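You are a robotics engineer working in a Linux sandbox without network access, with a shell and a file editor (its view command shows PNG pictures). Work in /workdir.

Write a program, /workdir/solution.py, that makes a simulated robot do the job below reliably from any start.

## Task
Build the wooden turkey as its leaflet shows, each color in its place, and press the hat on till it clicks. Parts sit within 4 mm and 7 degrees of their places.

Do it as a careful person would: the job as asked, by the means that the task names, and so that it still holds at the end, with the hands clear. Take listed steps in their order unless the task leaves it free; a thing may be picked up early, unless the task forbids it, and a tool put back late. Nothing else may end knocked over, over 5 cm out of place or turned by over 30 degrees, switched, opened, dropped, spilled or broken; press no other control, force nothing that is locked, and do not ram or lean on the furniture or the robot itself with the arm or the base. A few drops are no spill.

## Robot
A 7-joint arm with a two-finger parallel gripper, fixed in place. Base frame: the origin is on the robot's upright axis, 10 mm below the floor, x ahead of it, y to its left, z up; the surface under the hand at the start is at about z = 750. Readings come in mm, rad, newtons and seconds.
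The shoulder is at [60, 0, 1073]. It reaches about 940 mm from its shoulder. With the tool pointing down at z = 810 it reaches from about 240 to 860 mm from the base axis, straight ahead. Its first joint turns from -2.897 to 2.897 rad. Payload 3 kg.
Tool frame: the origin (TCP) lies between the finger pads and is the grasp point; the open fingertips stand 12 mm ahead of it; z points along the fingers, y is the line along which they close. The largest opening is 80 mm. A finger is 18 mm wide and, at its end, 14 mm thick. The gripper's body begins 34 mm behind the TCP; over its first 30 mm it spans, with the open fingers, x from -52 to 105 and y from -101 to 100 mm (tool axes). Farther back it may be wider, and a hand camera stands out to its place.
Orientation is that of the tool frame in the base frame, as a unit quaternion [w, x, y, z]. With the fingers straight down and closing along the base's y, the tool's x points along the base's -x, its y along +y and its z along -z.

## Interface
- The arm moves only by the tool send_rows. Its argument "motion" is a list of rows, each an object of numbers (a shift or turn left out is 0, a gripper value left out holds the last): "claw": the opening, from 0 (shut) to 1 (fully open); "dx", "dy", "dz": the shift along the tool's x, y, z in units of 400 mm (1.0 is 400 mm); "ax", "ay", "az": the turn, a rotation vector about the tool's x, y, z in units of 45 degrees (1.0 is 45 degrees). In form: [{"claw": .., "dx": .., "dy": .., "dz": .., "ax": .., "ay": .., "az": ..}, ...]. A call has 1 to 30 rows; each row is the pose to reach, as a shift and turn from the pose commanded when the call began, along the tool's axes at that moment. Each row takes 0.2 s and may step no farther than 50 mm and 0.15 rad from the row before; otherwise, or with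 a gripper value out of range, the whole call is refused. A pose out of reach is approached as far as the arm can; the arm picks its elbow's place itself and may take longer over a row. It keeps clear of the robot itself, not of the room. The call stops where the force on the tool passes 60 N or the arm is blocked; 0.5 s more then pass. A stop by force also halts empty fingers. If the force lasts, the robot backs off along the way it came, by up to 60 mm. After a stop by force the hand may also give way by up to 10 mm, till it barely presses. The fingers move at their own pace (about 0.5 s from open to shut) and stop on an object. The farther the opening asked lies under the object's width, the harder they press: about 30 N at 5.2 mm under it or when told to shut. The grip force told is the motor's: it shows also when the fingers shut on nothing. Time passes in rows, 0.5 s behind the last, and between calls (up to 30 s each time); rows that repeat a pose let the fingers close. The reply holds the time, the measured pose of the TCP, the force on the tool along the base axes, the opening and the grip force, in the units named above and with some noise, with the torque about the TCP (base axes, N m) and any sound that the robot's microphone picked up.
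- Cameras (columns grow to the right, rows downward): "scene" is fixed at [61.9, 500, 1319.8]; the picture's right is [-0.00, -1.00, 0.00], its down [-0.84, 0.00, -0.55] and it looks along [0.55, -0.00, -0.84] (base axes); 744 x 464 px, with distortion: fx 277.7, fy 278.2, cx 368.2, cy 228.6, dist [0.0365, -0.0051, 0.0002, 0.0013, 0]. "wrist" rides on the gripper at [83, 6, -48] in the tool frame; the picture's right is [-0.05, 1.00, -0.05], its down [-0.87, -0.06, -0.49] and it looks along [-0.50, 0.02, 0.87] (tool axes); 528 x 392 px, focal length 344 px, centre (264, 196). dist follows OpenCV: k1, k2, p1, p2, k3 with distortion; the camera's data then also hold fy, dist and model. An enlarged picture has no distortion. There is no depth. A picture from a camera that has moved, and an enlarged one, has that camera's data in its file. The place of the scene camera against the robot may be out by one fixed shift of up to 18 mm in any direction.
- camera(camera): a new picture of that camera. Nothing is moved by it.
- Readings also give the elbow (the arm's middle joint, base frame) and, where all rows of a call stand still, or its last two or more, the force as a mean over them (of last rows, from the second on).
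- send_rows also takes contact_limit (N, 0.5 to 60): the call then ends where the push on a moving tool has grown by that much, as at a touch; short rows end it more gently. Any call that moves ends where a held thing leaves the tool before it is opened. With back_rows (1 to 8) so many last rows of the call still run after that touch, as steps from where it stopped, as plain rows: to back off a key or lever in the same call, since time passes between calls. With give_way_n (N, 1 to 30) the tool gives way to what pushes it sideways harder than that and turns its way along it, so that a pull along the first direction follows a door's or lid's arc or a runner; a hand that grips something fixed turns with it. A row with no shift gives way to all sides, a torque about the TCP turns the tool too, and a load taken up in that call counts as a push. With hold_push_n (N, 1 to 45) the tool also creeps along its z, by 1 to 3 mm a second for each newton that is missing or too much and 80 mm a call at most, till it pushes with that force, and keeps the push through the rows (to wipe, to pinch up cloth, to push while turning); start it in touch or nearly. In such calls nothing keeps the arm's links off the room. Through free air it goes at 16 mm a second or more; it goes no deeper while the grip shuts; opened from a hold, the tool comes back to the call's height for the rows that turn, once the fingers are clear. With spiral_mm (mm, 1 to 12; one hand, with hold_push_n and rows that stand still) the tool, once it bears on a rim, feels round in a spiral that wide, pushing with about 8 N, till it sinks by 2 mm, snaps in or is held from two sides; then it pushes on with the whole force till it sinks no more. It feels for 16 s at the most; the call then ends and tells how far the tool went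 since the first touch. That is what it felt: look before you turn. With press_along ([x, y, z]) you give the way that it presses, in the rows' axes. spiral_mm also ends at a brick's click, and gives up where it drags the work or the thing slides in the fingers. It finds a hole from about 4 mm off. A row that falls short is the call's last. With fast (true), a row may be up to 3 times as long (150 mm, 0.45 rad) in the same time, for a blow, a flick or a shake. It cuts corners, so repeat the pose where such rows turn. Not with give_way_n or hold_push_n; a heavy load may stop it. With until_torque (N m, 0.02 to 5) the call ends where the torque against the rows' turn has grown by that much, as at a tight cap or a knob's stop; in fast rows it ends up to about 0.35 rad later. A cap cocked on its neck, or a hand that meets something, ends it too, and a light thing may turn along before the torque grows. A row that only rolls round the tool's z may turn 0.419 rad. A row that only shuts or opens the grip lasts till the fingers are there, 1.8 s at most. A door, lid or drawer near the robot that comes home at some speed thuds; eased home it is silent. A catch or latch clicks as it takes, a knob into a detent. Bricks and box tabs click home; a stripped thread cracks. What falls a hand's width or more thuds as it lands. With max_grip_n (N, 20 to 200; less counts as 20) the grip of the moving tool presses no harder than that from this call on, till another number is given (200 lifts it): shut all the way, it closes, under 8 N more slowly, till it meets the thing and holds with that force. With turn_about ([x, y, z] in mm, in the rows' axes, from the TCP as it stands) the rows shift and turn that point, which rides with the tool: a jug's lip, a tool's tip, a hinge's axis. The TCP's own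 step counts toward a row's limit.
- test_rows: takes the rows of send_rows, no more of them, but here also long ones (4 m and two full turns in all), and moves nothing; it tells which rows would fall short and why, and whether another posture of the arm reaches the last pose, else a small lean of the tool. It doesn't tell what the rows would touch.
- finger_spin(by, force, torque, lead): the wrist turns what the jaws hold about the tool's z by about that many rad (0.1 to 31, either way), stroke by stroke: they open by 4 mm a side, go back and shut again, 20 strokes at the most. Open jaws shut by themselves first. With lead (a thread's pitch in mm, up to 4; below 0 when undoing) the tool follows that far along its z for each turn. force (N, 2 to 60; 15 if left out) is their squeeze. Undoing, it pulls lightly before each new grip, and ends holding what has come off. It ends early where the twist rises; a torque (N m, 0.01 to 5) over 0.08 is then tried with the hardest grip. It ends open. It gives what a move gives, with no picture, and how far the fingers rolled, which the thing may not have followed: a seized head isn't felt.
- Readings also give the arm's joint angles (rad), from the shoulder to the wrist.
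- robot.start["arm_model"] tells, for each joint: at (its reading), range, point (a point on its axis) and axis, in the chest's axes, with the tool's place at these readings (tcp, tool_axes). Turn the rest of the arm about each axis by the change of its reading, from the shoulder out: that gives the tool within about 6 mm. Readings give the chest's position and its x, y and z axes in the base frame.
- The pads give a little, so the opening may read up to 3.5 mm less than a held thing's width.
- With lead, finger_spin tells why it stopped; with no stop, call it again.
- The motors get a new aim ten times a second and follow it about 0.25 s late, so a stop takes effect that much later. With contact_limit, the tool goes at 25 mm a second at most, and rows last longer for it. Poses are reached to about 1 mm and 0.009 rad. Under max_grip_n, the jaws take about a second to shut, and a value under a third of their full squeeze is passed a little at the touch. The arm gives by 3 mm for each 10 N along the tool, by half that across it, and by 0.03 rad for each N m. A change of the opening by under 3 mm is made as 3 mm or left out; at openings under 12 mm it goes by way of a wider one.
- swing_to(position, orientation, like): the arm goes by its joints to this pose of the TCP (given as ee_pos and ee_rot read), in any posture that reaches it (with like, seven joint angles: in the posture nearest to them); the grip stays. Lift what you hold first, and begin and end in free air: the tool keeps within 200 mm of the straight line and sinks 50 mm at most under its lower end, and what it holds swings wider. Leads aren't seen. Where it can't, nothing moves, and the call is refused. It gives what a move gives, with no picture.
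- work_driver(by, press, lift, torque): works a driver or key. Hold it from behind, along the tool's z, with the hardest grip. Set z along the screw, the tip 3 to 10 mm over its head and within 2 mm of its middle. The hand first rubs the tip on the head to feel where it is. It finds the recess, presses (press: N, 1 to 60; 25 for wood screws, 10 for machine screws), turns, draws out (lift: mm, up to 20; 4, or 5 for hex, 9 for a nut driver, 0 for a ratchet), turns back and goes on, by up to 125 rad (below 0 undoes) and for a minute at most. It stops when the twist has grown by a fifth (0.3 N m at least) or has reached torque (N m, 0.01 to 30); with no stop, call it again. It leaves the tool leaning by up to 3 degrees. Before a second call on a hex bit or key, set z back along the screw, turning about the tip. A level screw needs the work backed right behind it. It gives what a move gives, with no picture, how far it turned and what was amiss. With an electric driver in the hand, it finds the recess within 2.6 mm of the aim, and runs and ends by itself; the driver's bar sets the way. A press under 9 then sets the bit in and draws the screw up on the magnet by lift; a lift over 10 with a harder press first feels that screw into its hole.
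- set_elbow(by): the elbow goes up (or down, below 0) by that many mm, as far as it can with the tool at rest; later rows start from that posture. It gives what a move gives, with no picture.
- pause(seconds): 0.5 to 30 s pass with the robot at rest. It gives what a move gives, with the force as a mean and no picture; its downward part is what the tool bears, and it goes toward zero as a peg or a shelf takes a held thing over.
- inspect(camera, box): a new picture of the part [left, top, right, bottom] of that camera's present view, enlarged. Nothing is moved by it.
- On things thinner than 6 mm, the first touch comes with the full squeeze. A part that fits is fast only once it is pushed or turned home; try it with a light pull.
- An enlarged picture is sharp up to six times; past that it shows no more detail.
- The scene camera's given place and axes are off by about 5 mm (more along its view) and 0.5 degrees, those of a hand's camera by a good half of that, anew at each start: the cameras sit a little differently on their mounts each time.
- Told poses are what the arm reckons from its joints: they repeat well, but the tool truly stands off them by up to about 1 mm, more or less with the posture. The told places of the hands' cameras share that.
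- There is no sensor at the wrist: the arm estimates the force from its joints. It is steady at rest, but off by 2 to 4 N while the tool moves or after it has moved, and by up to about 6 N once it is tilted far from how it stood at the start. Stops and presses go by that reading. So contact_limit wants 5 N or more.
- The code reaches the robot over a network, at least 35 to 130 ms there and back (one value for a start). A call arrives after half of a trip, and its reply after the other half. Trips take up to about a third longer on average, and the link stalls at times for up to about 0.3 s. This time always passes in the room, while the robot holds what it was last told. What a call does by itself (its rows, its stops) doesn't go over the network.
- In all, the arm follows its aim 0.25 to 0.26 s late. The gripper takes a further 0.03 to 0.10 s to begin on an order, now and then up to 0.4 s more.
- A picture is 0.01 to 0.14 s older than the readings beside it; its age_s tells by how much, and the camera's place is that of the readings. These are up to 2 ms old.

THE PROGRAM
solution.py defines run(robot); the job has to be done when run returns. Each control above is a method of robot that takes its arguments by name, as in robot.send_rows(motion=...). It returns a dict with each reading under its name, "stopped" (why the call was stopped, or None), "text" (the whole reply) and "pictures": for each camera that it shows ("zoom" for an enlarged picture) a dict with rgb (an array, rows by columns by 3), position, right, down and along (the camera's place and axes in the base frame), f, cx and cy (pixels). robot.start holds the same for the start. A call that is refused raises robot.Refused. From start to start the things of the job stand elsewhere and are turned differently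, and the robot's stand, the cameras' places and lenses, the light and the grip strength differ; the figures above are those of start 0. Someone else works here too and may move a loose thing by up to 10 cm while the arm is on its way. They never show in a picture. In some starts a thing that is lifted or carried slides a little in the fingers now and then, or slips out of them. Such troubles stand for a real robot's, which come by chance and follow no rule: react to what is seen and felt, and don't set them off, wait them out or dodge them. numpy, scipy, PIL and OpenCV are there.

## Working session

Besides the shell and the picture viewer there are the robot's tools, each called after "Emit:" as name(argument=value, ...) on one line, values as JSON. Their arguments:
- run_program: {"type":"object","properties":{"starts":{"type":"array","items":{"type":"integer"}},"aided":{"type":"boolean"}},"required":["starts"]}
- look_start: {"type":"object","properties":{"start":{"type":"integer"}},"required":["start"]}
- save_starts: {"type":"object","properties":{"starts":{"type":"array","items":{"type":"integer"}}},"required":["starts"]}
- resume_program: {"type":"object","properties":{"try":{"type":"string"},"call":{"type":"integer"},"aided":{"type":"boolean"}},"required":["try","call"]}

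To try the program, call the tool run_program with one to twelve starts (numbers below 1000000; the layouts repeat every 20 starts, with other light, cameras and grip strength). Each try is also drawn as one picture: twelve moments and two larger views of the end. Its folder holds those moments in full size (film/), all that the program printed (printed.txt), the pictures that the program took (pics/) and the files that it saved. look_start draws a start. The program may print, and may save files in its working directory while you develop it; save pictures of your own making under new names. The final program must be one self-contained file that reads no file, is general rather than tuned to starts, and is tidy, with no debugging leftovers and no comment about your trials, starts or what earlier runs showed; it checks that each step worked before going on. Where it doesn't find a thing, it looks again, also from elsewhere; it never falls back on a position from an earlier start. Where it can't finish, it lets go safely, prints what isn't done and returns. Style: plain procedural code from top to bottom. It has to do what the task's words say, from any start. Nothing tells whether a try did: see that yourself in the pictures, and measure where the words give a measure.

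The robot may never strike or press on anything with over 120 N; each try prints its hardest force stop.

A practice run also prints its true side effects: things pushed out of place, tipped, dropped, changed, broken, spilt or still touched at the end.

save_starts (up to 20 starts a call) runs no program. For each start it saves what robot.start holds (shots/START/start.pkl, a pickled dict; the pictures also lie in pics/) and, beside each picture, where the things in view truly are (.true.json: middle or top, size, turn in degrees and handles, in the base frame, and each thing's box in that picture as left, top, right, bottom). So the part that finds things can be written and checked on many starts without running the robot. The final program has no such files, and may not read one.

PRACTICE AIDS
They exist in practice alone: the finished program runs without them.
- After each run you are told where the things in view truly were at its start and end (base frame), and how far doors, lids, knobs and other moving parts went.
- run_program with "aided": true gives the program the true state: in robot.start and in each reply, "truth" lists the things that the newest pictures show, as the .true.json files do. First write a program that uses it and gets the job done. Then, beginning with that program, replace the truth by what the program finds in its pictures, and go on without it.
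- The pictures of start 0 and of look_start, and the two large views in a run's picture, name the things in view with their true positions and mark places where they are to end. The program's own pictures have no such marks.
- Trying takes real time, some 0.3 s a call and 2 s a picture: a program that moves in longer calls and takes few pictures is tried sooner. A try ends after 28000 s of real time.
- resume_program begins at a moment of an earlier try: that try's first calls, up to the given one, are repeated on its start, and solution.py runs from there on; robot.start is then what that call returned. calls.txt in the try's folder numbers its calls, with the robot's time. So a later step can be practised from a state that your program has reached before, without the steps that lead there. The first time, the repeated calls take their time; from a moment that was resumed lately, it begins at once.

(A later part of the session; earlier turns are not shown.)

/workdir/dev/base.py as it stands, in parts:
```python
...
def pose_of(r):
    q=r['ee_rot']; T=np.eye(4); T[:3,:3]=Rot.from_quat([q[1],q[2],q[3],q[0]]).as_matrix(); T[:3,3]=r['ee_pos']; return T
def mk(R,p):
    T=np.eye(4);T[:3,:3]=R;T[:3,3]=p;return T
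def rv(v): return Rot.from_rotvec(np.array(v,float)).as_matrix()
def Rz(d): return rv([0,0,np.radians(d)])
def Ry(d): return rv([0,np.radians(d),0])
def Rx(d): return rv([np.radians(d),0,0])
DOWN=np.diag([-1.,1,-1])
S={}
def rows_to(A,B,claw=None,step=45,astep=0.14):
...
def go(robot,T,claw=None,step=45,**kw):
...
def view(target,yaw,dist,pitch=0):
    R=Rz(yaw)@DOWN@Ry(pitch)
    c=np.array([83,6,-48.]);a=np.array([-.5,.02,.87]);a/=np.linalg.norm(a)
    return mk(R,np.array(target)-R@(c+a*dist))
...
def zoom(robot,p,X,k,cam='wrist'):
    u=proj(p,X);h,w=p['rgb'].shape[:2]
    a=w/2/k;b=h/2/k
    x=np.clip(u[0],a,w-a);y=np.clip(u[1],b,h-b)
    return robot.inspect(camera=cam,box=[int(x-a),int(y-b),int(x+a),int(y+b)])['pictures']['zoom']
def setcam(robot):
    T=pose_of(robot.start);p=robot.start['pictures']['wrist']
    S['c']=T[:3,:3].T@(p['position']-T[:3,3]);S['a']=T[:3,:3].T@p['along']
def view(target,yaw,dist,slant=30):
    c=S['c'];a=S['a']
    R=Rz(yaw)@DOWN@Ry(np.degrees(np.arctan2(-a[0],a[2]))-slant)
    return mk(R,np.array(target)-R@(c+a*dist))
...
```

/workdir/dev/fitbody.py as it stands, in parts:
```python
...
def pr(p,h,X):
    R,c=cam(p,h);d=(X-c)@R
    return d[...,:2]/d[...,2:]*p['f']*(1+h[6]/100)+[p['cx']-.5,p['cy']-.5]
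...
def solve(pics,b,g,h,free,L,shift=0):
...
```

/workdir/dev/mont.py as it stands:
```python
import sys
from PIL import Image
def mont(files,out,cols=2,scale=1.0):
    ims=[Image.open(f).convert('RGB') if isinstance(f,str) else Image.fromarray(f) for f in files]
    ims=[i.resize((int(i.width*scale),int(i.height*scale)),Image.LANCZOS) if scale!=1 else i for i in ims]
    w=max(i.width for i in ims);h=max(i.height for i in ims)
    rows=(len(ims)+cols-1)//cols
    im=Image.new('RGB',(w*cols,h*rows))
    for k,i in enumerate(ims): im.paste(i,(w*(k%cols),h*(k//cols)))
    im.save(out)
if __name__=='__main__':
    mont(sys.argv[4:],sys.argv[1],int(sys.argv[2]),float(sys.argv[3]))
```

View /workdir/view/a.png

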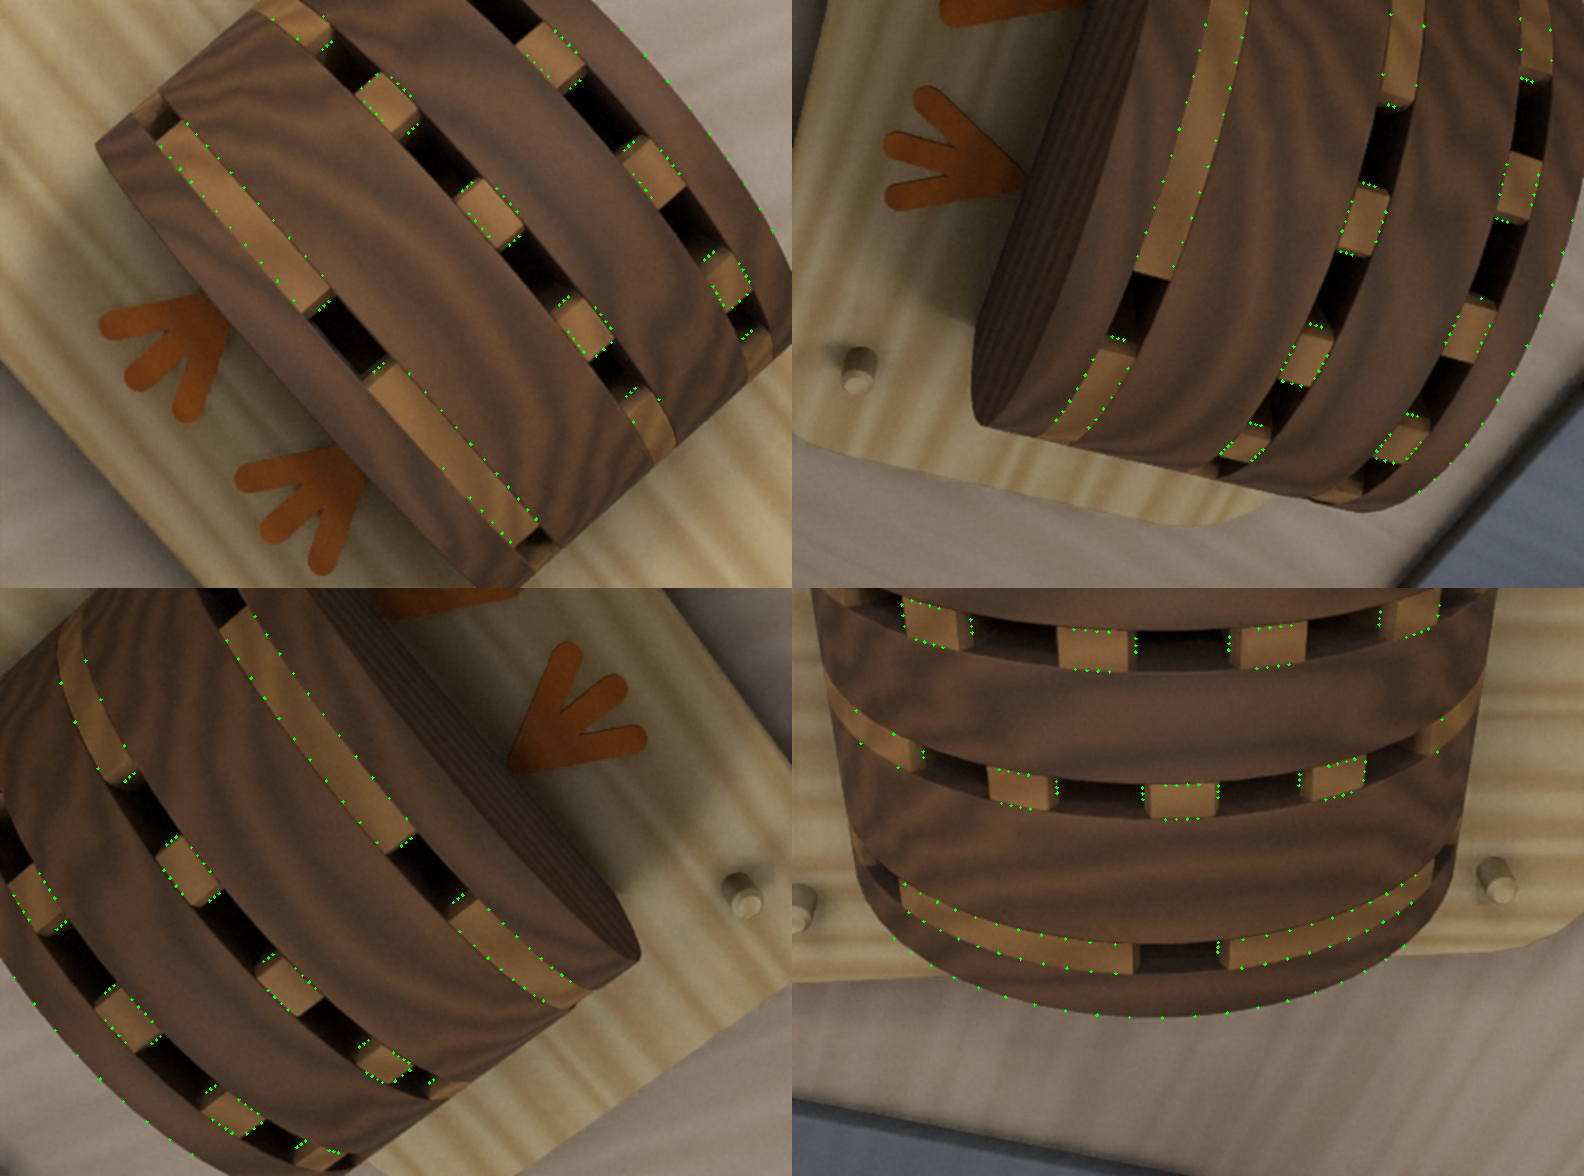

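```bash
cd /workdir && cat > dev/fit2.py <<'E'
from fitbody import *
np.set_printoptions(precision=2,suppress=True,linewidth=160)
for st in (11,9):
    if st==9:
        tr,o=pickle.load(open('runs/007_start9/tour.pkl','rb'));pics=[x[2] for x in o[:16]];b=np.array([439,-167,738,15,98.])
    else:
        o=pickle.load(open('runs/005_start11/body.pkl','rb'));pics=[x[2] for x in o]+[x[1] for x in o];b=np.array([389,383,732,-86,98.])
    g=np.array([68,52,25,-8,6.8,24,48,12,36,58,8.7,7.3,2.3,-21.4,64.4,0.]);h=np.zeros(7)
    b,g,h,r,M=solve(pics,b,g,h,[0,1,2,3,5,6,7,8,9,10],5,20)
    for L in (6,4,3):
        b,g,h,r,M=solve(pics,b,g,h,[0,1,2,3,5,6,7,8,9,10,11]+list(range(14,28)),L)
    print(b,h,dict(zip(names,np.round(g,2).tolist())));print(np.array([np.median(abs(x)) for x in r]))
    pickle.dump((b,g,h),open(f'dev/cal{st}.pkl','wb'))
def rect(p,T,xs,zs,k=6,gain=1.5):
    x,z=np.meshgrid(np.arange(xs[0],xs[1],1/k),np.arange(zs[1],zs[0],-1/k))
    X=np.stack([x,0*x,z],-1)*.98
    u=pr(p,h,X@T[:3,:3].T+T[:3,3]).astype(np.float32)
    im=np.clip(cv2.remap(p['rgb'],u[...,0],u[...,1],cv2.INTER_CUBIC)*gain,0,255).astype(np.uint8)
    for a in range(0,im.shape[1],10*k): im[::4,a]=255
    for a in range(0,im.shape[0],10*k): im[a,::4]=255
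    return im
if __name__=='__main__':
  ims=[]
  for i,j in ((3,20),(7,36),(8,48),(11,32)):
    t=tr[i];p=o[j][2];R=Rz(t['yaw']);c=np.r_[t['centre'][:2],b[2]+8*.98]
    c=c+R[:,1]*2.94*np.sign((p['position']-c)@R[:,1])
    ims.append(rect(p,mk(R,c),(-30,30),(-10,130)))
  mont(ims,'view/a.png',4)
  ims=[]
  for j in (0,10):
    ims.append(rect(o[j][2],mk(Rz(b[3])@Rx(-90),b[:3]+[0,0,18*.98]),(-130,130),(-90,90),3,1.2))
  mont(ims,'view/b.png',2)
E
python3 dev/fit2.py
```

```text
[388.37 383.   731.78 -85.56  98.  ] [-1.6  -2.94  2.37 -0.38  0.01 -0.13 -0.83] {'R': 68.0, 'y1': 52.0, 'y2': 24.83, 'y3': -8.16, 'w': 6.72, 'a1': 23.91, 'a2': 48.11, 'b1': 11.96, 'b2': 35.87, 'c1': 58.16, 'm': 8.62, 'h': 7.46, 'd': 2.41, 'yf': -21.96, 'yb': 64.31, 'e': 0.06}
[0.09 0.1  0.09 0.1  0.08 0.08 0.09 0.09 0.09 0.1  0.17 0.16 0.18 0.17 0.16 0.16 0.17 0.17 0.17 0.17]
[ 439.03 -168.47  737.64   16.09   98.  ] [ 0.37 -0.19  1.37  0.    0.41 -0.53 -0.54] {'R': 68.0, 'y1': 52.0, 'y2': 25.26, 'y3': -7.76, 'w': 6.61, 'a1': 24.01, 'a2': 48.17, 'b1': 11.98, 'b2': 35.93, 'c1': 58.07, 'm': 8.56, 'h': 7.28, 'd': 2.24, 'yf': -21.33, 'yb': 64.04, 'e': -0.33}
[0.37 0.38 0.13 0.14 0.11 0.13 0.11 0.12 0.12 0.14 0.19 0.15 0.12 0.07 0.12 0.13]
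```

View /workdir/view/a.png

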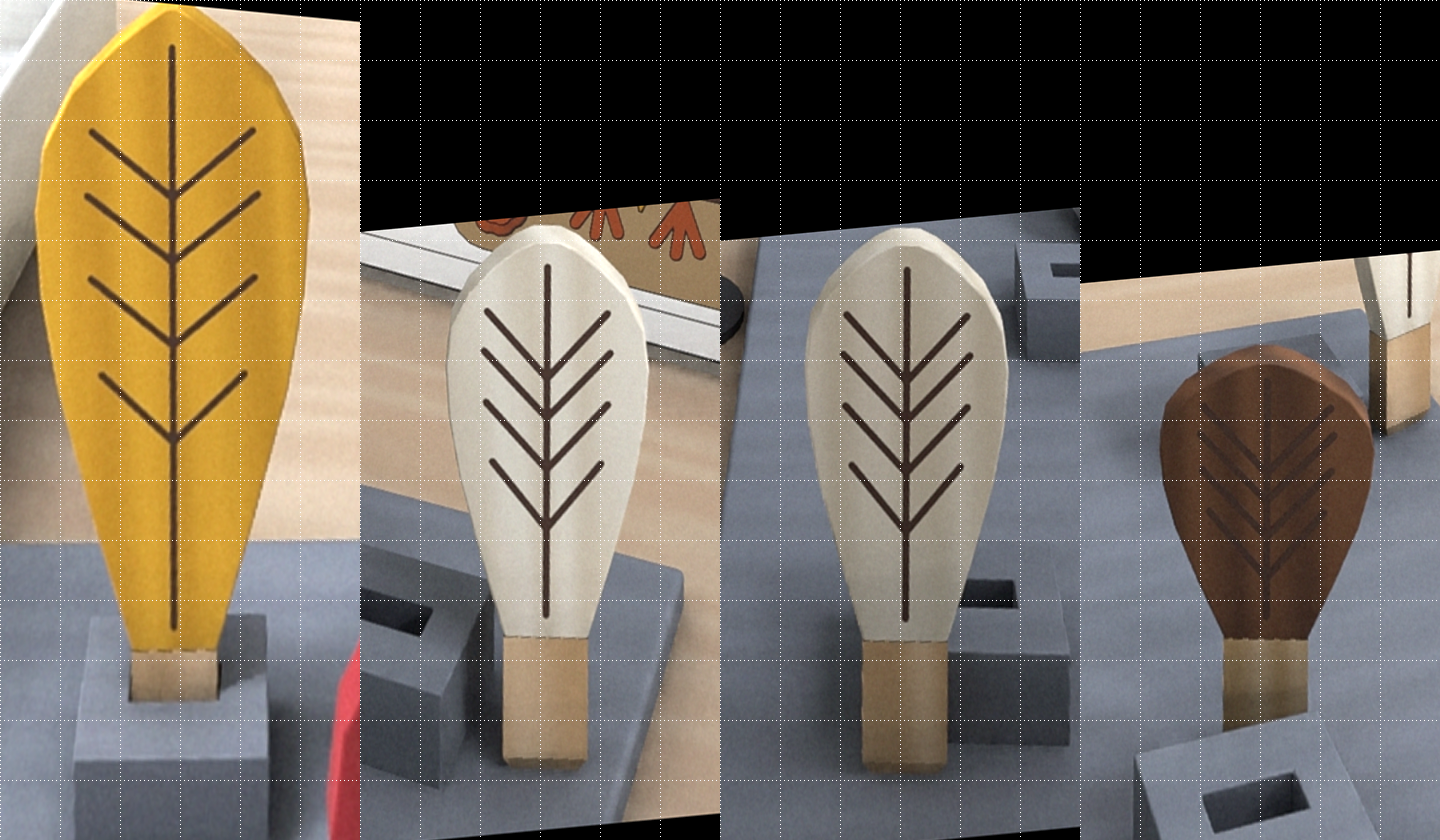

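```bash
cd /workdir
cat dev/base.py > solution.py; cat >> solution.py <<'E'
def swing(robot,T,like):
    q=Rot.from_matrix(T[:3,:3]).as_quat();t=time.time()
    try: r=robot.swing_to(position=[float(x) for x in T[:3,3]],orientation=[float(q[3]),float(q[0]),float(q[1]),float(q[2])],like=[float(x) for x in like])
    except robot.Refused as e:
        print('REFUSED',e);return S['r']
    M=pose_of(r);E=np.linalg.inv(T)@M;S['cmd']=T.copy();S['r']=r
    print('sw',np.round(M[:3,3]-T[:3,3],2),np.round(np.degrees(Rot.from_matrix(E[:3,:3]).as_rotvec()),2),r['stopped'],r['joint angles'],'t',r['time'],round(time.time()-t,2))
    return r
def like(T):
    az=np.arctan2(T[1,3],T[0,3]);y=np.arctan2(-T[1,0],-T[0,0])
    return [az,0,0,2.3,0,.9,(az-y+3.9)%(2*np.pi)-3.9]
def run(robot):
    setcam(robot);S['r']=robot.start
    tr=robot.start['truth'];out=[]
    T=pose_of(robot.start);sc=robot.start['pictures']['scene']['position']
    G=T.copy();G[:3,3]=sc-[0,0,120]
    print(robot.test_rows(motion=rows_to(T,G))['text'])
    G=T.copy();G[:3,3]=[389,383,700]
    print(robot.test_rows(motion=rows_to(T,G))['text'])
    T=view(sc,120,520,105);print(T);r=swing(robot,T,[0,0,0,2.2,1.5,1.5,-1]);print(r['text']);robot.camera(camera='wrist')
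    b=tr[0];c=np.array(b['centre'])+[0,0,30];az=np.degrees(np.arctan2(c[1],c[0]))
    rng=np.random.default_rng(0)
    for i in range(24):
        T=view(c+np.r_[rng.uniform(-70,70,2),0],az+rng.uniform(-100,190),rng.uniform(220,360),rng.uniform(0,50))
        T[2,3]=max(T[2,3],930)
        r=swing(robot,T,like(T))
        p=robot.inspect(camera='wrist',box=[0,0,528,392])['pictures']['zoom']
        out.append((pose_of(r),p,zoom(robot,p,c,2.2),r['joint angles']))
    pickle.dump((tr,out),open('cal.pkl','wb'))
    T=mk(Rz(40)@DOWN@Ry(25),[389,383,980]);swing(robot,T,like(T))
    for j in range(3):
        for k in range(3):
            M=pose_of(S['r']);go(robot,T@np.linalg.inv(M)@S['cmd']);E=np.linalg.inv(T)@pose_of(S['r'])
            print('corr',np.round(E[:3,3],2),np.round(np.degrees(Rot.from_matrix(E[:3,:3]).as_rotvec()),2),S['r']['wrist_force'])
        for k in range(2):
            D=mk(np.eye(3),[0,0,15]);T=T@D;go(robot,S['cmd']@D,step=5);E=np.linalg.inv(T)@pose_of(S['r'])
            print('adv',np.round(E[:3,3],2),np.round(np.degrees(Rot.from_matrix(E[:3,:3]).as_rotvec()),2),S['r']['wrist_force'])
    G=T.copy();G[:3,3]=[60,60,1000];print(go(robot,G)['text'])
E
```

```text
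(no output)
```

Emit:
run_program(starts=[31], aided=true)

```text
start 31: the program ran to its end; ended at 123 s after 93 calls; force stops 0; side effects: none; picture: runs/008_start31/film.png
truly, at the start (base frame, mm): turkey body middle [389.0, 383.0, 782.0], turned -86.0 degrees; large red feather middle [323.0, 655.0, 803.0], turned -41.0 degrees; large orange feather middle [259.0, 711.0, 803.0], turned -41.0 degrees; large yellow feather middle [224.0, 605.0, 803.0], turned -41.0 degrees; large red feather middle [159.0, 662.0, 803.0], turned -41.0 degrees; large orange feather middle [194.0, 767.0, 803.0], turned -41.0 degrees; small green feather middle [747.0, 248.0, 784.0], turned 136.0 degrees; small cream feather middle [649.0, 81.0, 784.0], turned -19.0 degrees; small green feather middle [584.0, 355.0, 784.0], turned 142.0 degrees; small cream feather middle [60.0, 575.0, 784.0], turned 125.0 degrees; turkey wing middle [683.0, 316.0, 774.0], turned 146.0 degrees; turkey wing middle [590.0, 255.0, 774.0], turned -34.0 degrees; turkey head middle [711.0, 236.0, 754.0], turned 166.0 degrees; orange pumpkin middle [160.0, 479.0, 758.0], turned -10.0 degrees; white pumpkin middle [533.0, 112.0, 758.0], turned -20.0 degrees; turkey hat middle [546.0, 215.0, 753.0], turned -5.0 degrees
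truly, at the end (base frame, mm): turkey body middle [389.0, 383.0, 782.0], turned -86.0 degrees; large red feather middle [323.0, 655.0, 803.0], turned -41.0 degrees; large orange feather middle [259.0, 711.0, 803.0], turned -41.0 degrees; large yellow feather middle [224.0, 605.0, 803.0], turned -41.0 degrees; large red feather middle [159.0, 662.0, 803.0], turned -41.0 degrees; large orange feather middle [194.0, 767.0, 803.0], turned -41.0 degrees; small green feather middle [747.0, 248.0, 784.0], turned 136.0 degrees; small cream feather middle [649.0, 81.0, 784.0], turned -19.0 degrees; small green feather middle [584.0, 355.0, 784.0], turned 142.0 degrees; small cream feather middle [60.0, 575.0, 784.0], turned 125.0 degrees; turkey wing middle [683.0, 316.0, 774.0], turned 146.0 degrees; turkey wing middle [590.0, 255.0, 774.0], turned -34.0 degrees; turkey head middle [711.0, 236.0, 754.0], turned 166.0 degrees; orange pumpkin middle [160.0, 479.0, 758.0], turned -10.0 degrees; white pumpkin middle [533.0, 112.0, 758.0], turned -20.0 degrees; turkey hat middle [546.0, 215.0, 753.0], turned -5.0 degrees
178, -0.187, 1.182, -0.799] t 71.4 1.7
sw [-0.12  0.34 -0.18] [-0.05 -0.11 -0.31] None [0.698, 0.288, 0.117, 1.995, -0.033, 0.904, -2.922] t 75.1 1.63
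sw [-0.12 -0.27  0.08] [-0.02 -0.13 -0.17] None [1.709, 0.548, -0.688, 1.592, 0.101, 1.216, 1.929] t 82.5 3.07
sw [ 0.18  0.32 -0.43] [-0.1   0.06 -0.14] None [0.185, 0.485, 0.635, 1.578, -0.297, 1.302, -3.075] t 90.1 3.39
sw [ 0.56 -0.3  -0.31] [-0.1  -0.21  0.23] None [0.627, -0.337, 0.202, 2.498, -0.304, 0.764, -2.065] t 92.8 1.02
sw [ 0.11 -0.08 -0.2 ] [ 0.09 -0.04  0.11] None [0.672, 0.164, 0.129, 2.197, -0.014, 0.826, -2.934] t 94.8 0.87
sw [ 0.02 -0.27 -0.11] [0.15 0.06 0.08] None [0.599, -0.01, 0.037, 2.443, 0.089, 0.737, -2.101] t 97.0 0.85
sw [-0.31  0.21 -0.14] [-0.04  0.09 -0.02] None [0.424, 0.154, 0.311, 1.943, 0.511, 1.218, 1.145] t 102.2 2.17
sw [-0.2  0.   0.2] [ 0.09 -0.27  0.03] None [0.686, 0.229, 0.162, 1.97, 0.026, 1.375, 0.143] t 104.5 1.02
corr [ 0.15  0.06 -0.15] [-0.1   0.28 -0.05] [1.5, -1.3, 0.7]
corr [-0.14  0.06  0.49] [ 0.02 -0.15  0.13] [1.7, -1.0, 0.7]
corr [ 0.25 -0.   -0.54] [ 0.05  0.22 -0.02] [1.3, -0.9, 1.1]
adv [-0.9  -0.25 -0.52] [-0.1   0.28 -0.05] [2.9, -1.0, 1.0]
adv [-0.52 -0.07 -0.01] [-0.1   0.28 -0.05] [1.3, -0.8, 1.9]
corr [-0.34  0.07 -0.37] [ 0.06 -0.26  0.14] [1.0, -0.8, 2.3]
corr [ 1.02 -0.63  0.27] [ 0.06 -0.26  0.14] [2.2, -0.5, 2.8]
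corr [-0.45  0.   -0.31] [ 0.09  0.32 -0.38] [2.8, -2.3, 4.3]
adv [-0.65 -0.04 -0.28] [ 0.09  0.32 -0.38] [3.0, -1.9, 1.9]
adv [-0.17 -0.13 -0.38] [ 0.09  0.32 -0.38] [2.6, -2.5, 1.5]
corr [-0.09  0.24  0.87] [-0.12  0.29  0.06] [2.3, -1.9, 0.9]
corr [-0.22 -0.04 -0.74] [ 0.02 -0.15  0.13] [2.8, -0.5, 0.5]
corr [ 0.63  0.43 -0.12] [ 0.02 -0.15  0.13] [2.8, 0.0, 0.8]
adv [0.23 0.19 0.13] [ 0.02 -0.15  0.13] [4.0, 0.4, 0.8]
adv [ 0.31  0.   -0.48] [ 0.02 -0.15  0.13] [0.7, -0.6, 2.3]
go [ 66.8  65.7 -22.2] [-0.01 -0.42  0.16] None [] [2.8, -0.3, 2.2] 79.9 t 123.0 2.09

time: 123.0
ee_pos: [126.8, 125.7, 977.8]
ee_rot: [-0.2, -0.333, 0.919, -0.073]
wrist_force: [2.8, -0.3, 2.2]
ft_torque: [0.1, 0.07, -0.27]
gripper_width: 79.9
grasp_force: 0.1
joint angles: [-1.318, 1.583, 2.128, 3.033, -0.635, 1.85, 1.105]
elbow: [207.1, -289.0, 1112.9]
out of reach, approached as far as the arm can: row 8 (row 8: the arm would meet the robot's body; short by 8.0 mm and 0.0 rad)
joints allow a turn about the tool's z of: [0.0, 0.0]
chest position: [0.2, -0.0, 1073.1]
chest axes: [[1.0, -0.0001, -0.0001], [0.0001, 1.0, 0.0], [0.0001, 0.0, 1.0]]
```

```bash
cd /workdir && head -36 runs/008_start31/printed.txt | cut -c1-330; ls runs/008_start31/pics | head -8
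```

```text
every row is in reach
every row is in reach
[[ 1.63020235e-01 -8.66025404e-01 -4.72677906e-01  2.51057116e+02]
 [-2.82359330e-01 -5.00000000e-01  8.18702149e-01  1.23544957e+02]
 [-9.45355812e-01  0.00000000e+00 -3.26040470e-01  1.39613868e+03]
 [ 0.00000000e+00  0.00000000e+00  0.00000000e+00  1.00000000e+00]]
sw [-0.56  0.06  0.46] [-0.02  0.11 -0.06] None [0.012, -0.756, -0.202, 2.218, 1.08, 2.238, -1.716] t 5.1 2.23
time: 5.1
ee_pos: [250.5, 123.6, 1396.6]
ee_rot: [-0.29, 0.706, -0.407, -0.502]
wrist_force: [-1.9, -0.6, -1.5]
ft_torque: [-0.03, 0.24, -0.27]
gripper_width: 79.9
grasp_force: 0.2
joint angles: [0.012, -0.756, -0.202, 2.218, 1.08, 2.238, -1.716]
elbow: [-98.0, -18.1, 1358.1]
chest position: [-0.0, -0.0, 1073.1]
chest axes: [[1.0, 0.0, 0.0001], [0.0, 1.0, 0.0], [-0.0001, 0.0, 1.0]]
sw [-0.35  0.46  0.13] [ 0.08  0.06 -0.2 ] None [0.976, 0.079, -0.065, 2.339, -0.162, 0.744, 1.791] t 10.6 2.41
sw [-0.16 -0.16 -0.09] [ 0.01  0.05 -0.1 ] None [0.319, 0.293, 0.258, 1.902, 0.122, 1.08, -2.22] t 16.9 2.67
sw [-0.27 -0.09  0.6 ] [ 0.25  0.29 -0.02] None [0.574, 0.103, 0.063, 2.285, 0.016, 0.789, -2.745] t 18.5 0.7
sw [-0.35  0.12 -0.34] [0.13 0.18 0.16] None [0.833, 0.044, 0.204, 2.222, -0.187, 1.056, -0.627] t 22.3 1.61
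sw [-0.46 -0.29  0.35] [-0.02  0.29  0.15] None [0.754, -0.363, -0.007, 2.59, -0.08, 0.909, -1.628] t 24.5 1.01
sw [-0.02  0.15  0.  ] [-0.21 -0.22 -0.19] None [0.651, 0.283, 0.302, 1.836, -0.105, 1.014, -3.004] t 27.3 1.2
sw [ 0.21 -0.27 -0.3 ] [-0.06 -0.11 -0.03] None [0.901, -0.072, -0.017, 2.238, 0.145, 1.031, 1.089] t 33.6 2.73
sw [-0.24 -0.4   0.01] [-0.05 -0.08  0.13] None [0.808, -0.227, 0.054, 2.4, -0.175, 0.724, -2.553] t 39.4 2.73
sw [ 0.16  0.22 -0.08] [-0.14  0.05  0.1 ] None [0.668, -0.059, 0.195, 2.344, -0.269, 0.972, -1.011] t 42.4 1.37
sw [0.3  0.08 0.02] [-0.22 -0.04 -0.19] None [0.534, 0.044, 0.056, 2.367, 0.194, 0.747, -1.742] t 44.3 0.78
sw [ 0.32 -0.41  0.24] [ 0.22 -0.05 -0.1 ] None [0.934, -0.058, -0.206, 2.566, -0.347, 0.374, -2.438] t 46.1 0.78
sw [-0.23 -0.37 -0.06] [0.07 0.03 0.03] None [0.466, -0.288, 0.637, 2.681, -0.654, 0.571, -1.426] t 48.4 1.06
sw [ 0.45 -0.07  0.07] [ 0.11 -0.11  0.37] None [0.843, -0.094, -0.098, 2.299, 0.349, 1.073, 1.072] t 52.6 1.94
sw [-0.07 -0.41  0.04] [ 0.01 -0.22  0.08] None [1.016, -0.281, -0.367, 2.768, -0.581, 0.161, -2.609] t 58.5 2.72
sw [-0.03  0.01  0.09] [-0.01 -0.09  0.13] None [0.881, -0.075, 0.028, 2.14, -0.054, 1.223, -0.328] t 62.5 1.74
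sw [ 0.04 -0.29 -0.29] [-0.02  0.26  0.16] None [0.871, -0.024, -0.003, 2.159, 0.014, 0.81, -3.208] t 67.2 2.06
sw [-0.08 -0.63  0.05] [-0.05 -0.02  0.13] None [0.761, -0.065, 0.065, 2.178, -0.187, 1.182, -0.799] t 71.4 1.7
sw [-0.12  0.34 -0.18] [-0.05 -0.11 -0.31] None [0.698, 0.288, 0.117, 1.995, -0.033, 0.904, -2.922] t 75.1 1.63
000_scene.json
000_scene.png
000_wrist.json
000_wrist.png
005_wrist.json
005_wrist.png
008_zoom.json
008_zoom.png
```

```bash
cd /workdir && python3 - <<'E'
s=open('solution.py').read()
pre=s[:s.index('def run(robot)')]
open('dev/base.py','w').write(pre)
open('solution.py','w').write(pre+'''
def run(robot):
    setcam(robot);S['r']=robot.start
    T=mk(Rz(40)@DOWN@Ry(25),[389.3,383.6,980.2]);swing(robot,T,like(T))
    for k in range(12):
        T=T.copy();T[:3,3]+=[.2,.3,-.45];r=go(robot,T);print(np.round(T[:3,3],2),r['ee_pos'])
    R0=T[:3,:3].copy()
    for k in range(8):
        T=T.copy();T[:3,:3]=rv(np.radians([.15,.22,.1]))@T[:3,:3];r=go(robot,T);print(np.round(np.degrees(Rot.from_matrix(T[:3,:3]@R0.T).as_rotvec()),2),np.round(np.degrees(Rot.from_matrix(pose_of(r)[:3,:3]@R0.T).as_rotvec()),2),r['ee_pos'])
''')
E
cat > dev/fit3.py <<'E'
from fitbody import *
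np.set_printoptions(precision=2,suppress=True,linewidth=160)
tr,o=pickle.load(open('runs/008_start31/cal.pkl','rb'));pics=[x[2] for x in o];b=np.array([389,383,732,-86,98.])
g=np.array([68,52,25,-8,6.7,24,48,12,36,58,8.6,7.35,2.3,-21.5,64.3,0.]);h=np.zeros(7)
b,g,h,r,M=solve(pics,b,g,h,[0,1,2,3,5,6,7,8,9,10],5,20)
for L,ex in ((6,[]),(4,[]),(3,[]),(3,[11]),(3,[11]+list(range(14,28)))):
    b,g,h,r,M=solve(pics,b,g,h,[0,1,2,3,4,5,6,7,8,9,10]+ex,L)
    print(b,h,np.mean([np.median(abs(x)) for x in r]))
print(dict(zip(names,np.round(g,2).tolist())))
D=[]
for p in pics:
    _,_,h2,r,_=solve([p],b,g,h,[5,6,7],3);D.append(np.r_[(h2-h)[:3],np.median(abs(r[0]))])
print(np.std(D,0),np.mean(D,0),np.abs(D).max(0))
print(np.array([x[1]['rgb'][370:385,20:40].mean((0,1)) for x in o[:8]]).T)
mont(['runs/008_start31/pics/005_wrist.png',o[0][1]['rgb'],o[0][2]['rgb']],'view/a.png',3)
E
python3 dev/fit3.py
```

```text
[389.28 382.87 731.1  -85.53  98.05] [-0.38 -2.4   0.6  -0.24 -0.26  0.15  0.  ] 0.15890138224195793
[389.28 382.85 731.15 -85.55  98.03] [-0.39 -2.35  0.55 -0.23 -0.25  0.16  0.  ] 0.15056425968996992
[389.28 382.85 731.14 -85.55  98.03] [-0.39 -2.36  0.56 -0.23 -0.25  0.16  0.  ] 0.15069085879948954
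[389.29 382.85 731.14 -85.55  98.03] [-0.38 -2.36  0.41 -0.23 -0.26  0.16  0.06] 0.15099506145150987
[389.44 382.85 731.32 -85.55  97.84] [-0.4  -2.42  0.38 -0.25 -0.25  0.16  0.06] 0.15050896744553088
{'R': 68.0, 'y1': 52.0, 'y2': 24.87, 'y3': -8.18, 'w': 6.68, 'a1': 23.98, 'a2': 47.94, 'b1': 11.98, 'b2': 36.03, 'c1': 58.02, 'm': 8.67, 'h': 7.32, 'd': 2.31, 'yf': -21.91, 'yb': 64.33, 'e': 0.04}
[0.25 0.2  0.34 0.01] [-0.01 -0.01 -0.08  0.06] [0.63 0.47 0.8  0.11]
[[122.69 158.85 133.18 124.88  92.53  77.6  135.72 155.96]
 [123.13 157.05 119.86 122.64  66.69  68.64 133.59 136.89]
 [106.13 121.41  88.53 102.34  49.79  49.44 108.69 100.4 ]]
```

Emit:
run_program(starts=[31], aided=true)

```text
start 31: the program ran to its end; ended at 18 s after 21 calls; force stops 0; side effects: none; picture: runs/009_start31/film.png
truly, at the start (base frame, mm): turkey body middle [389.0, 383.0, 782.0], turned -86.0 degrees; large red feather middle [323.0, 655.0, 803.0], turned -41.0 degrees; large orange feather middle [259.0, 711.0, 803.0], turned -41.0 degrees; large yellow feather middle [224.0, 605.0, 803.0], turned -41.0 degrees; large red feather middle [159.0, 662.0, 803.0], turned -41.0 degrees; large orange feather middle [194.0, 767.0, 803.0], turned -41.0 degrees; small green feather middle [747.0, 248.0, 784.0], turned 136.0 degrees; small cream feather middle [649.0, 81.0, 784.0], turned -19.0 degrees; small green feather middle [584.0, 355.0, 784.0], turned 142.0 degrees; small cream feather middle [60.0, 575.0, 784.0], turned 125.0 degrees; turkey wing middle [683.0, 316.0, 774.0], turned 146.0 degrees; turkey wing middle [590.0, 255.0, 774.0], turned -34.0 degrees; turkey head middle [711.0, 236.0, 754.0], turned 166.0 degrees; orange pumpkin middle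 [160.0, 479.0, 758.0], turned -10.0 degrees; white pumpkin middle [533.0, 112.0, 758.0], turned -20.0 degrees; turkey hat middle [546.0, 215.0, 753.0], turned -5.0 degrees
truly, at the end (base frame, mm): turkey body middle [389.0, 383.0, 782.0], turned -86.0 degrees; large red feather middle [323.0, 655.0, 803.0], turned -41.0 degrees; large orange feather middle [259.0, 711.0, 803.0], turned -41.0 degrees; large yellow feather middle [224.0, 605.0, 803.0], turned -41.0 degrees; large red feather middle [159.0, 662.0, 803.0], turned -41.0 degrees; large orange feather middle [194.0, 767.0, 803.0], turned -41.0 degrees; small cream feather middle [649.0, 81.0, 784.0], turned -19.0 degrees; small cream feather middle [60.0, 575.0, 784.0], turned 125.0 degrees; turkey wing middle [683.0, 316.0, 774.0], turned 146.0 degrees; turkey wing middle [590.0, 255.0, 774.0], turned -34.0 degrees; orange pumpkin middle [160.0, 479.0, 758.0], turned -10.0 degrees; white pumpkin middle [533.0, 112.0, 758.0], turned -20.0 degrees; turkey hat middle [546.0, 215.0, 753.0], turned -5.0 degrees; small feather rack middle [620.0, 223.0, 744.0], turned -34.0 degrees; turkey leaflet middle [615.0, 671.0, 865.0], turned -40.0 degrees; large feather rack middle [184.0, 625.0, 744.0], turned -41.0 degrees
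sw [ 0.5  0.  -0.2] [-0.12 -0.09  0.1 ] None [0.707, 0.232, 0.138, 1.965, 0.035, 1.377, 0.14] t 2.6 1.24
[389.5  383.9  979.75] [389.4, 383.8, 980.2]
[389.7 384.2 979.3] [389.3, 383.7, 979.3]
[389.9  384.5  978.85] [389.3, 383.8, 979.3]
[390.1 384.8 978.4] [390.2, 385.1, 978.1]
[390.3  385.1  977.95] [390.2, 385.0, 978.2]
[390.5 385.4 977.5] [390.0, 384.8, 977.4]
[390.7  385.7  977.05] [390.1, 384.9, 977.5]
[390.9 386.  976.6] [391.2, 386.0, 976.3]
[391.1  386.3  976.15] [391.0, 386.0, 976.2]
[391.3 386.6 975.7] [390.9, 386.1, 975.2]
[391.5  386.9  975.25] [391.0, 386.1, 975.3]
[391.7 387.2 974.8] [391.7, 387.5, 974.2]
[0.15 0.22 0.1 ] [ 0.08 -0.03 -0.24] [391.7, 387.3, 974.3]
[0.3  0.44 0.2 ] [0.41 0.35 0.13] [391.7, 387.2, 974.5]
[0.45 0.66 0.3 ] [0.29 0.34 0.19] [391.7, 387.0, 974.4]
[0.6  0.88 0.4 ] [0.67 1.09 0.28] [391.8, 387.0, 974.3]
[0.75 1.1  0.5 ] [0.7  0.99 0.29] [391.9, 387.0, 974.3]
[0.9  1.32 0.6 ] [1.13 1.17 0.78] [391.8, 386.8, 974.1]
[1.05 1.54 0.7 ] [0.97 1.61 0.79] [392.0, 386.8, 974.1]
[1.2  1.76 0.8 ] [0.97 1.61 0.79] [391.9, 386.8, 974.1]
```

View /workdir/view/a.png

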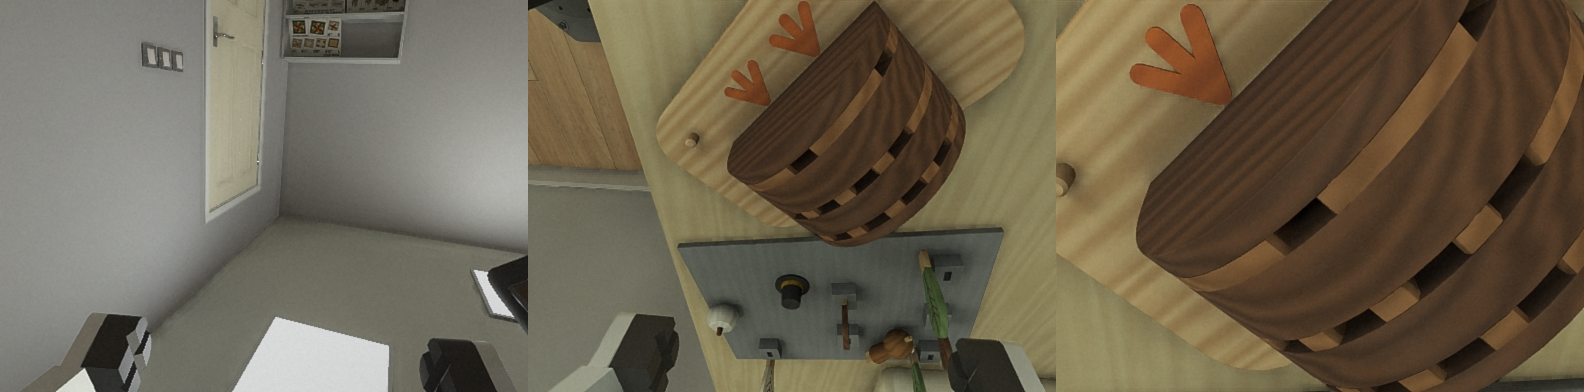

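```bash
cd /workdir
cat dev/base.py > solution.py; cat >> solution.py <<'E'
def run(robot):
    import builtins,io,contextlib
    setcam(robot);S['r']=robot.start
    tr=list(robot.start['truth']);out=[]
    b=[t for t in tr if t['name']=='turkey body'][0];c=np.array(b['centre'])+[0,0,30];az=np.degrees(np.arctan2(c[1],c[0]))
    def shot(tag,T,X=None,k=2):
        with contextlib.redirect_stdout(io.StringIO()): r=swing(robot,T,like(T))
        if np.linalg.norm(pose_of(r)[:3,3]-T[:3,3])>3 or r['stopped']: print('miss',tag,r['stopped'])
        q=robot.inspect(camera='wrist',box=[0,0,528,392]);p=q['pictures']['zoom']
        for t in q.get('truth',[]):
            if t['name'] not in [x['name'] for x in tr]: tr.append(t)
        out.append((tag,pose_of(r),p,r['joint angles']))
        if X is not None:
            out.append((tag+'z',pose_of(r),zoom(robot,p,X,k),r['joint angles']))
    T=pose_of(robot.start);T[2,3]=1100;go(robot,T)
    for a in range(-45,46,15): shot('s',view(Rz(az+a)@[590,0,745],az+a,465,35))
    for a in range(42,-43,-14): shot('s',view(Rz(az+a)@[680,0,745],az+a,400,10))
    for yaw,sl,d,off in ((-90,35,280,(0,0)),(0,45,300,(0,70)),(0,45,300,(0,-70)),(0,5,340,(0,0)),(0,5,210,(0,0)),(90,35,260,(0,0)),(170,30,260,(0,0))):
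        shot('c',view(c+Rz(az)@np.r_[off,0],az+yaw,d,sl),c,d/130)
    L=[t for t in tr if 'leaflet' in t['name']]
    if L:
        X=np.array(L[0]['centre']);shot('l',view(X,L[0]['yaw']+90,450,60),X,2)
    pickle.dump((tr,out,robot.start),open('survey.pkl','wb'))
E
```

```text
(no output)
```

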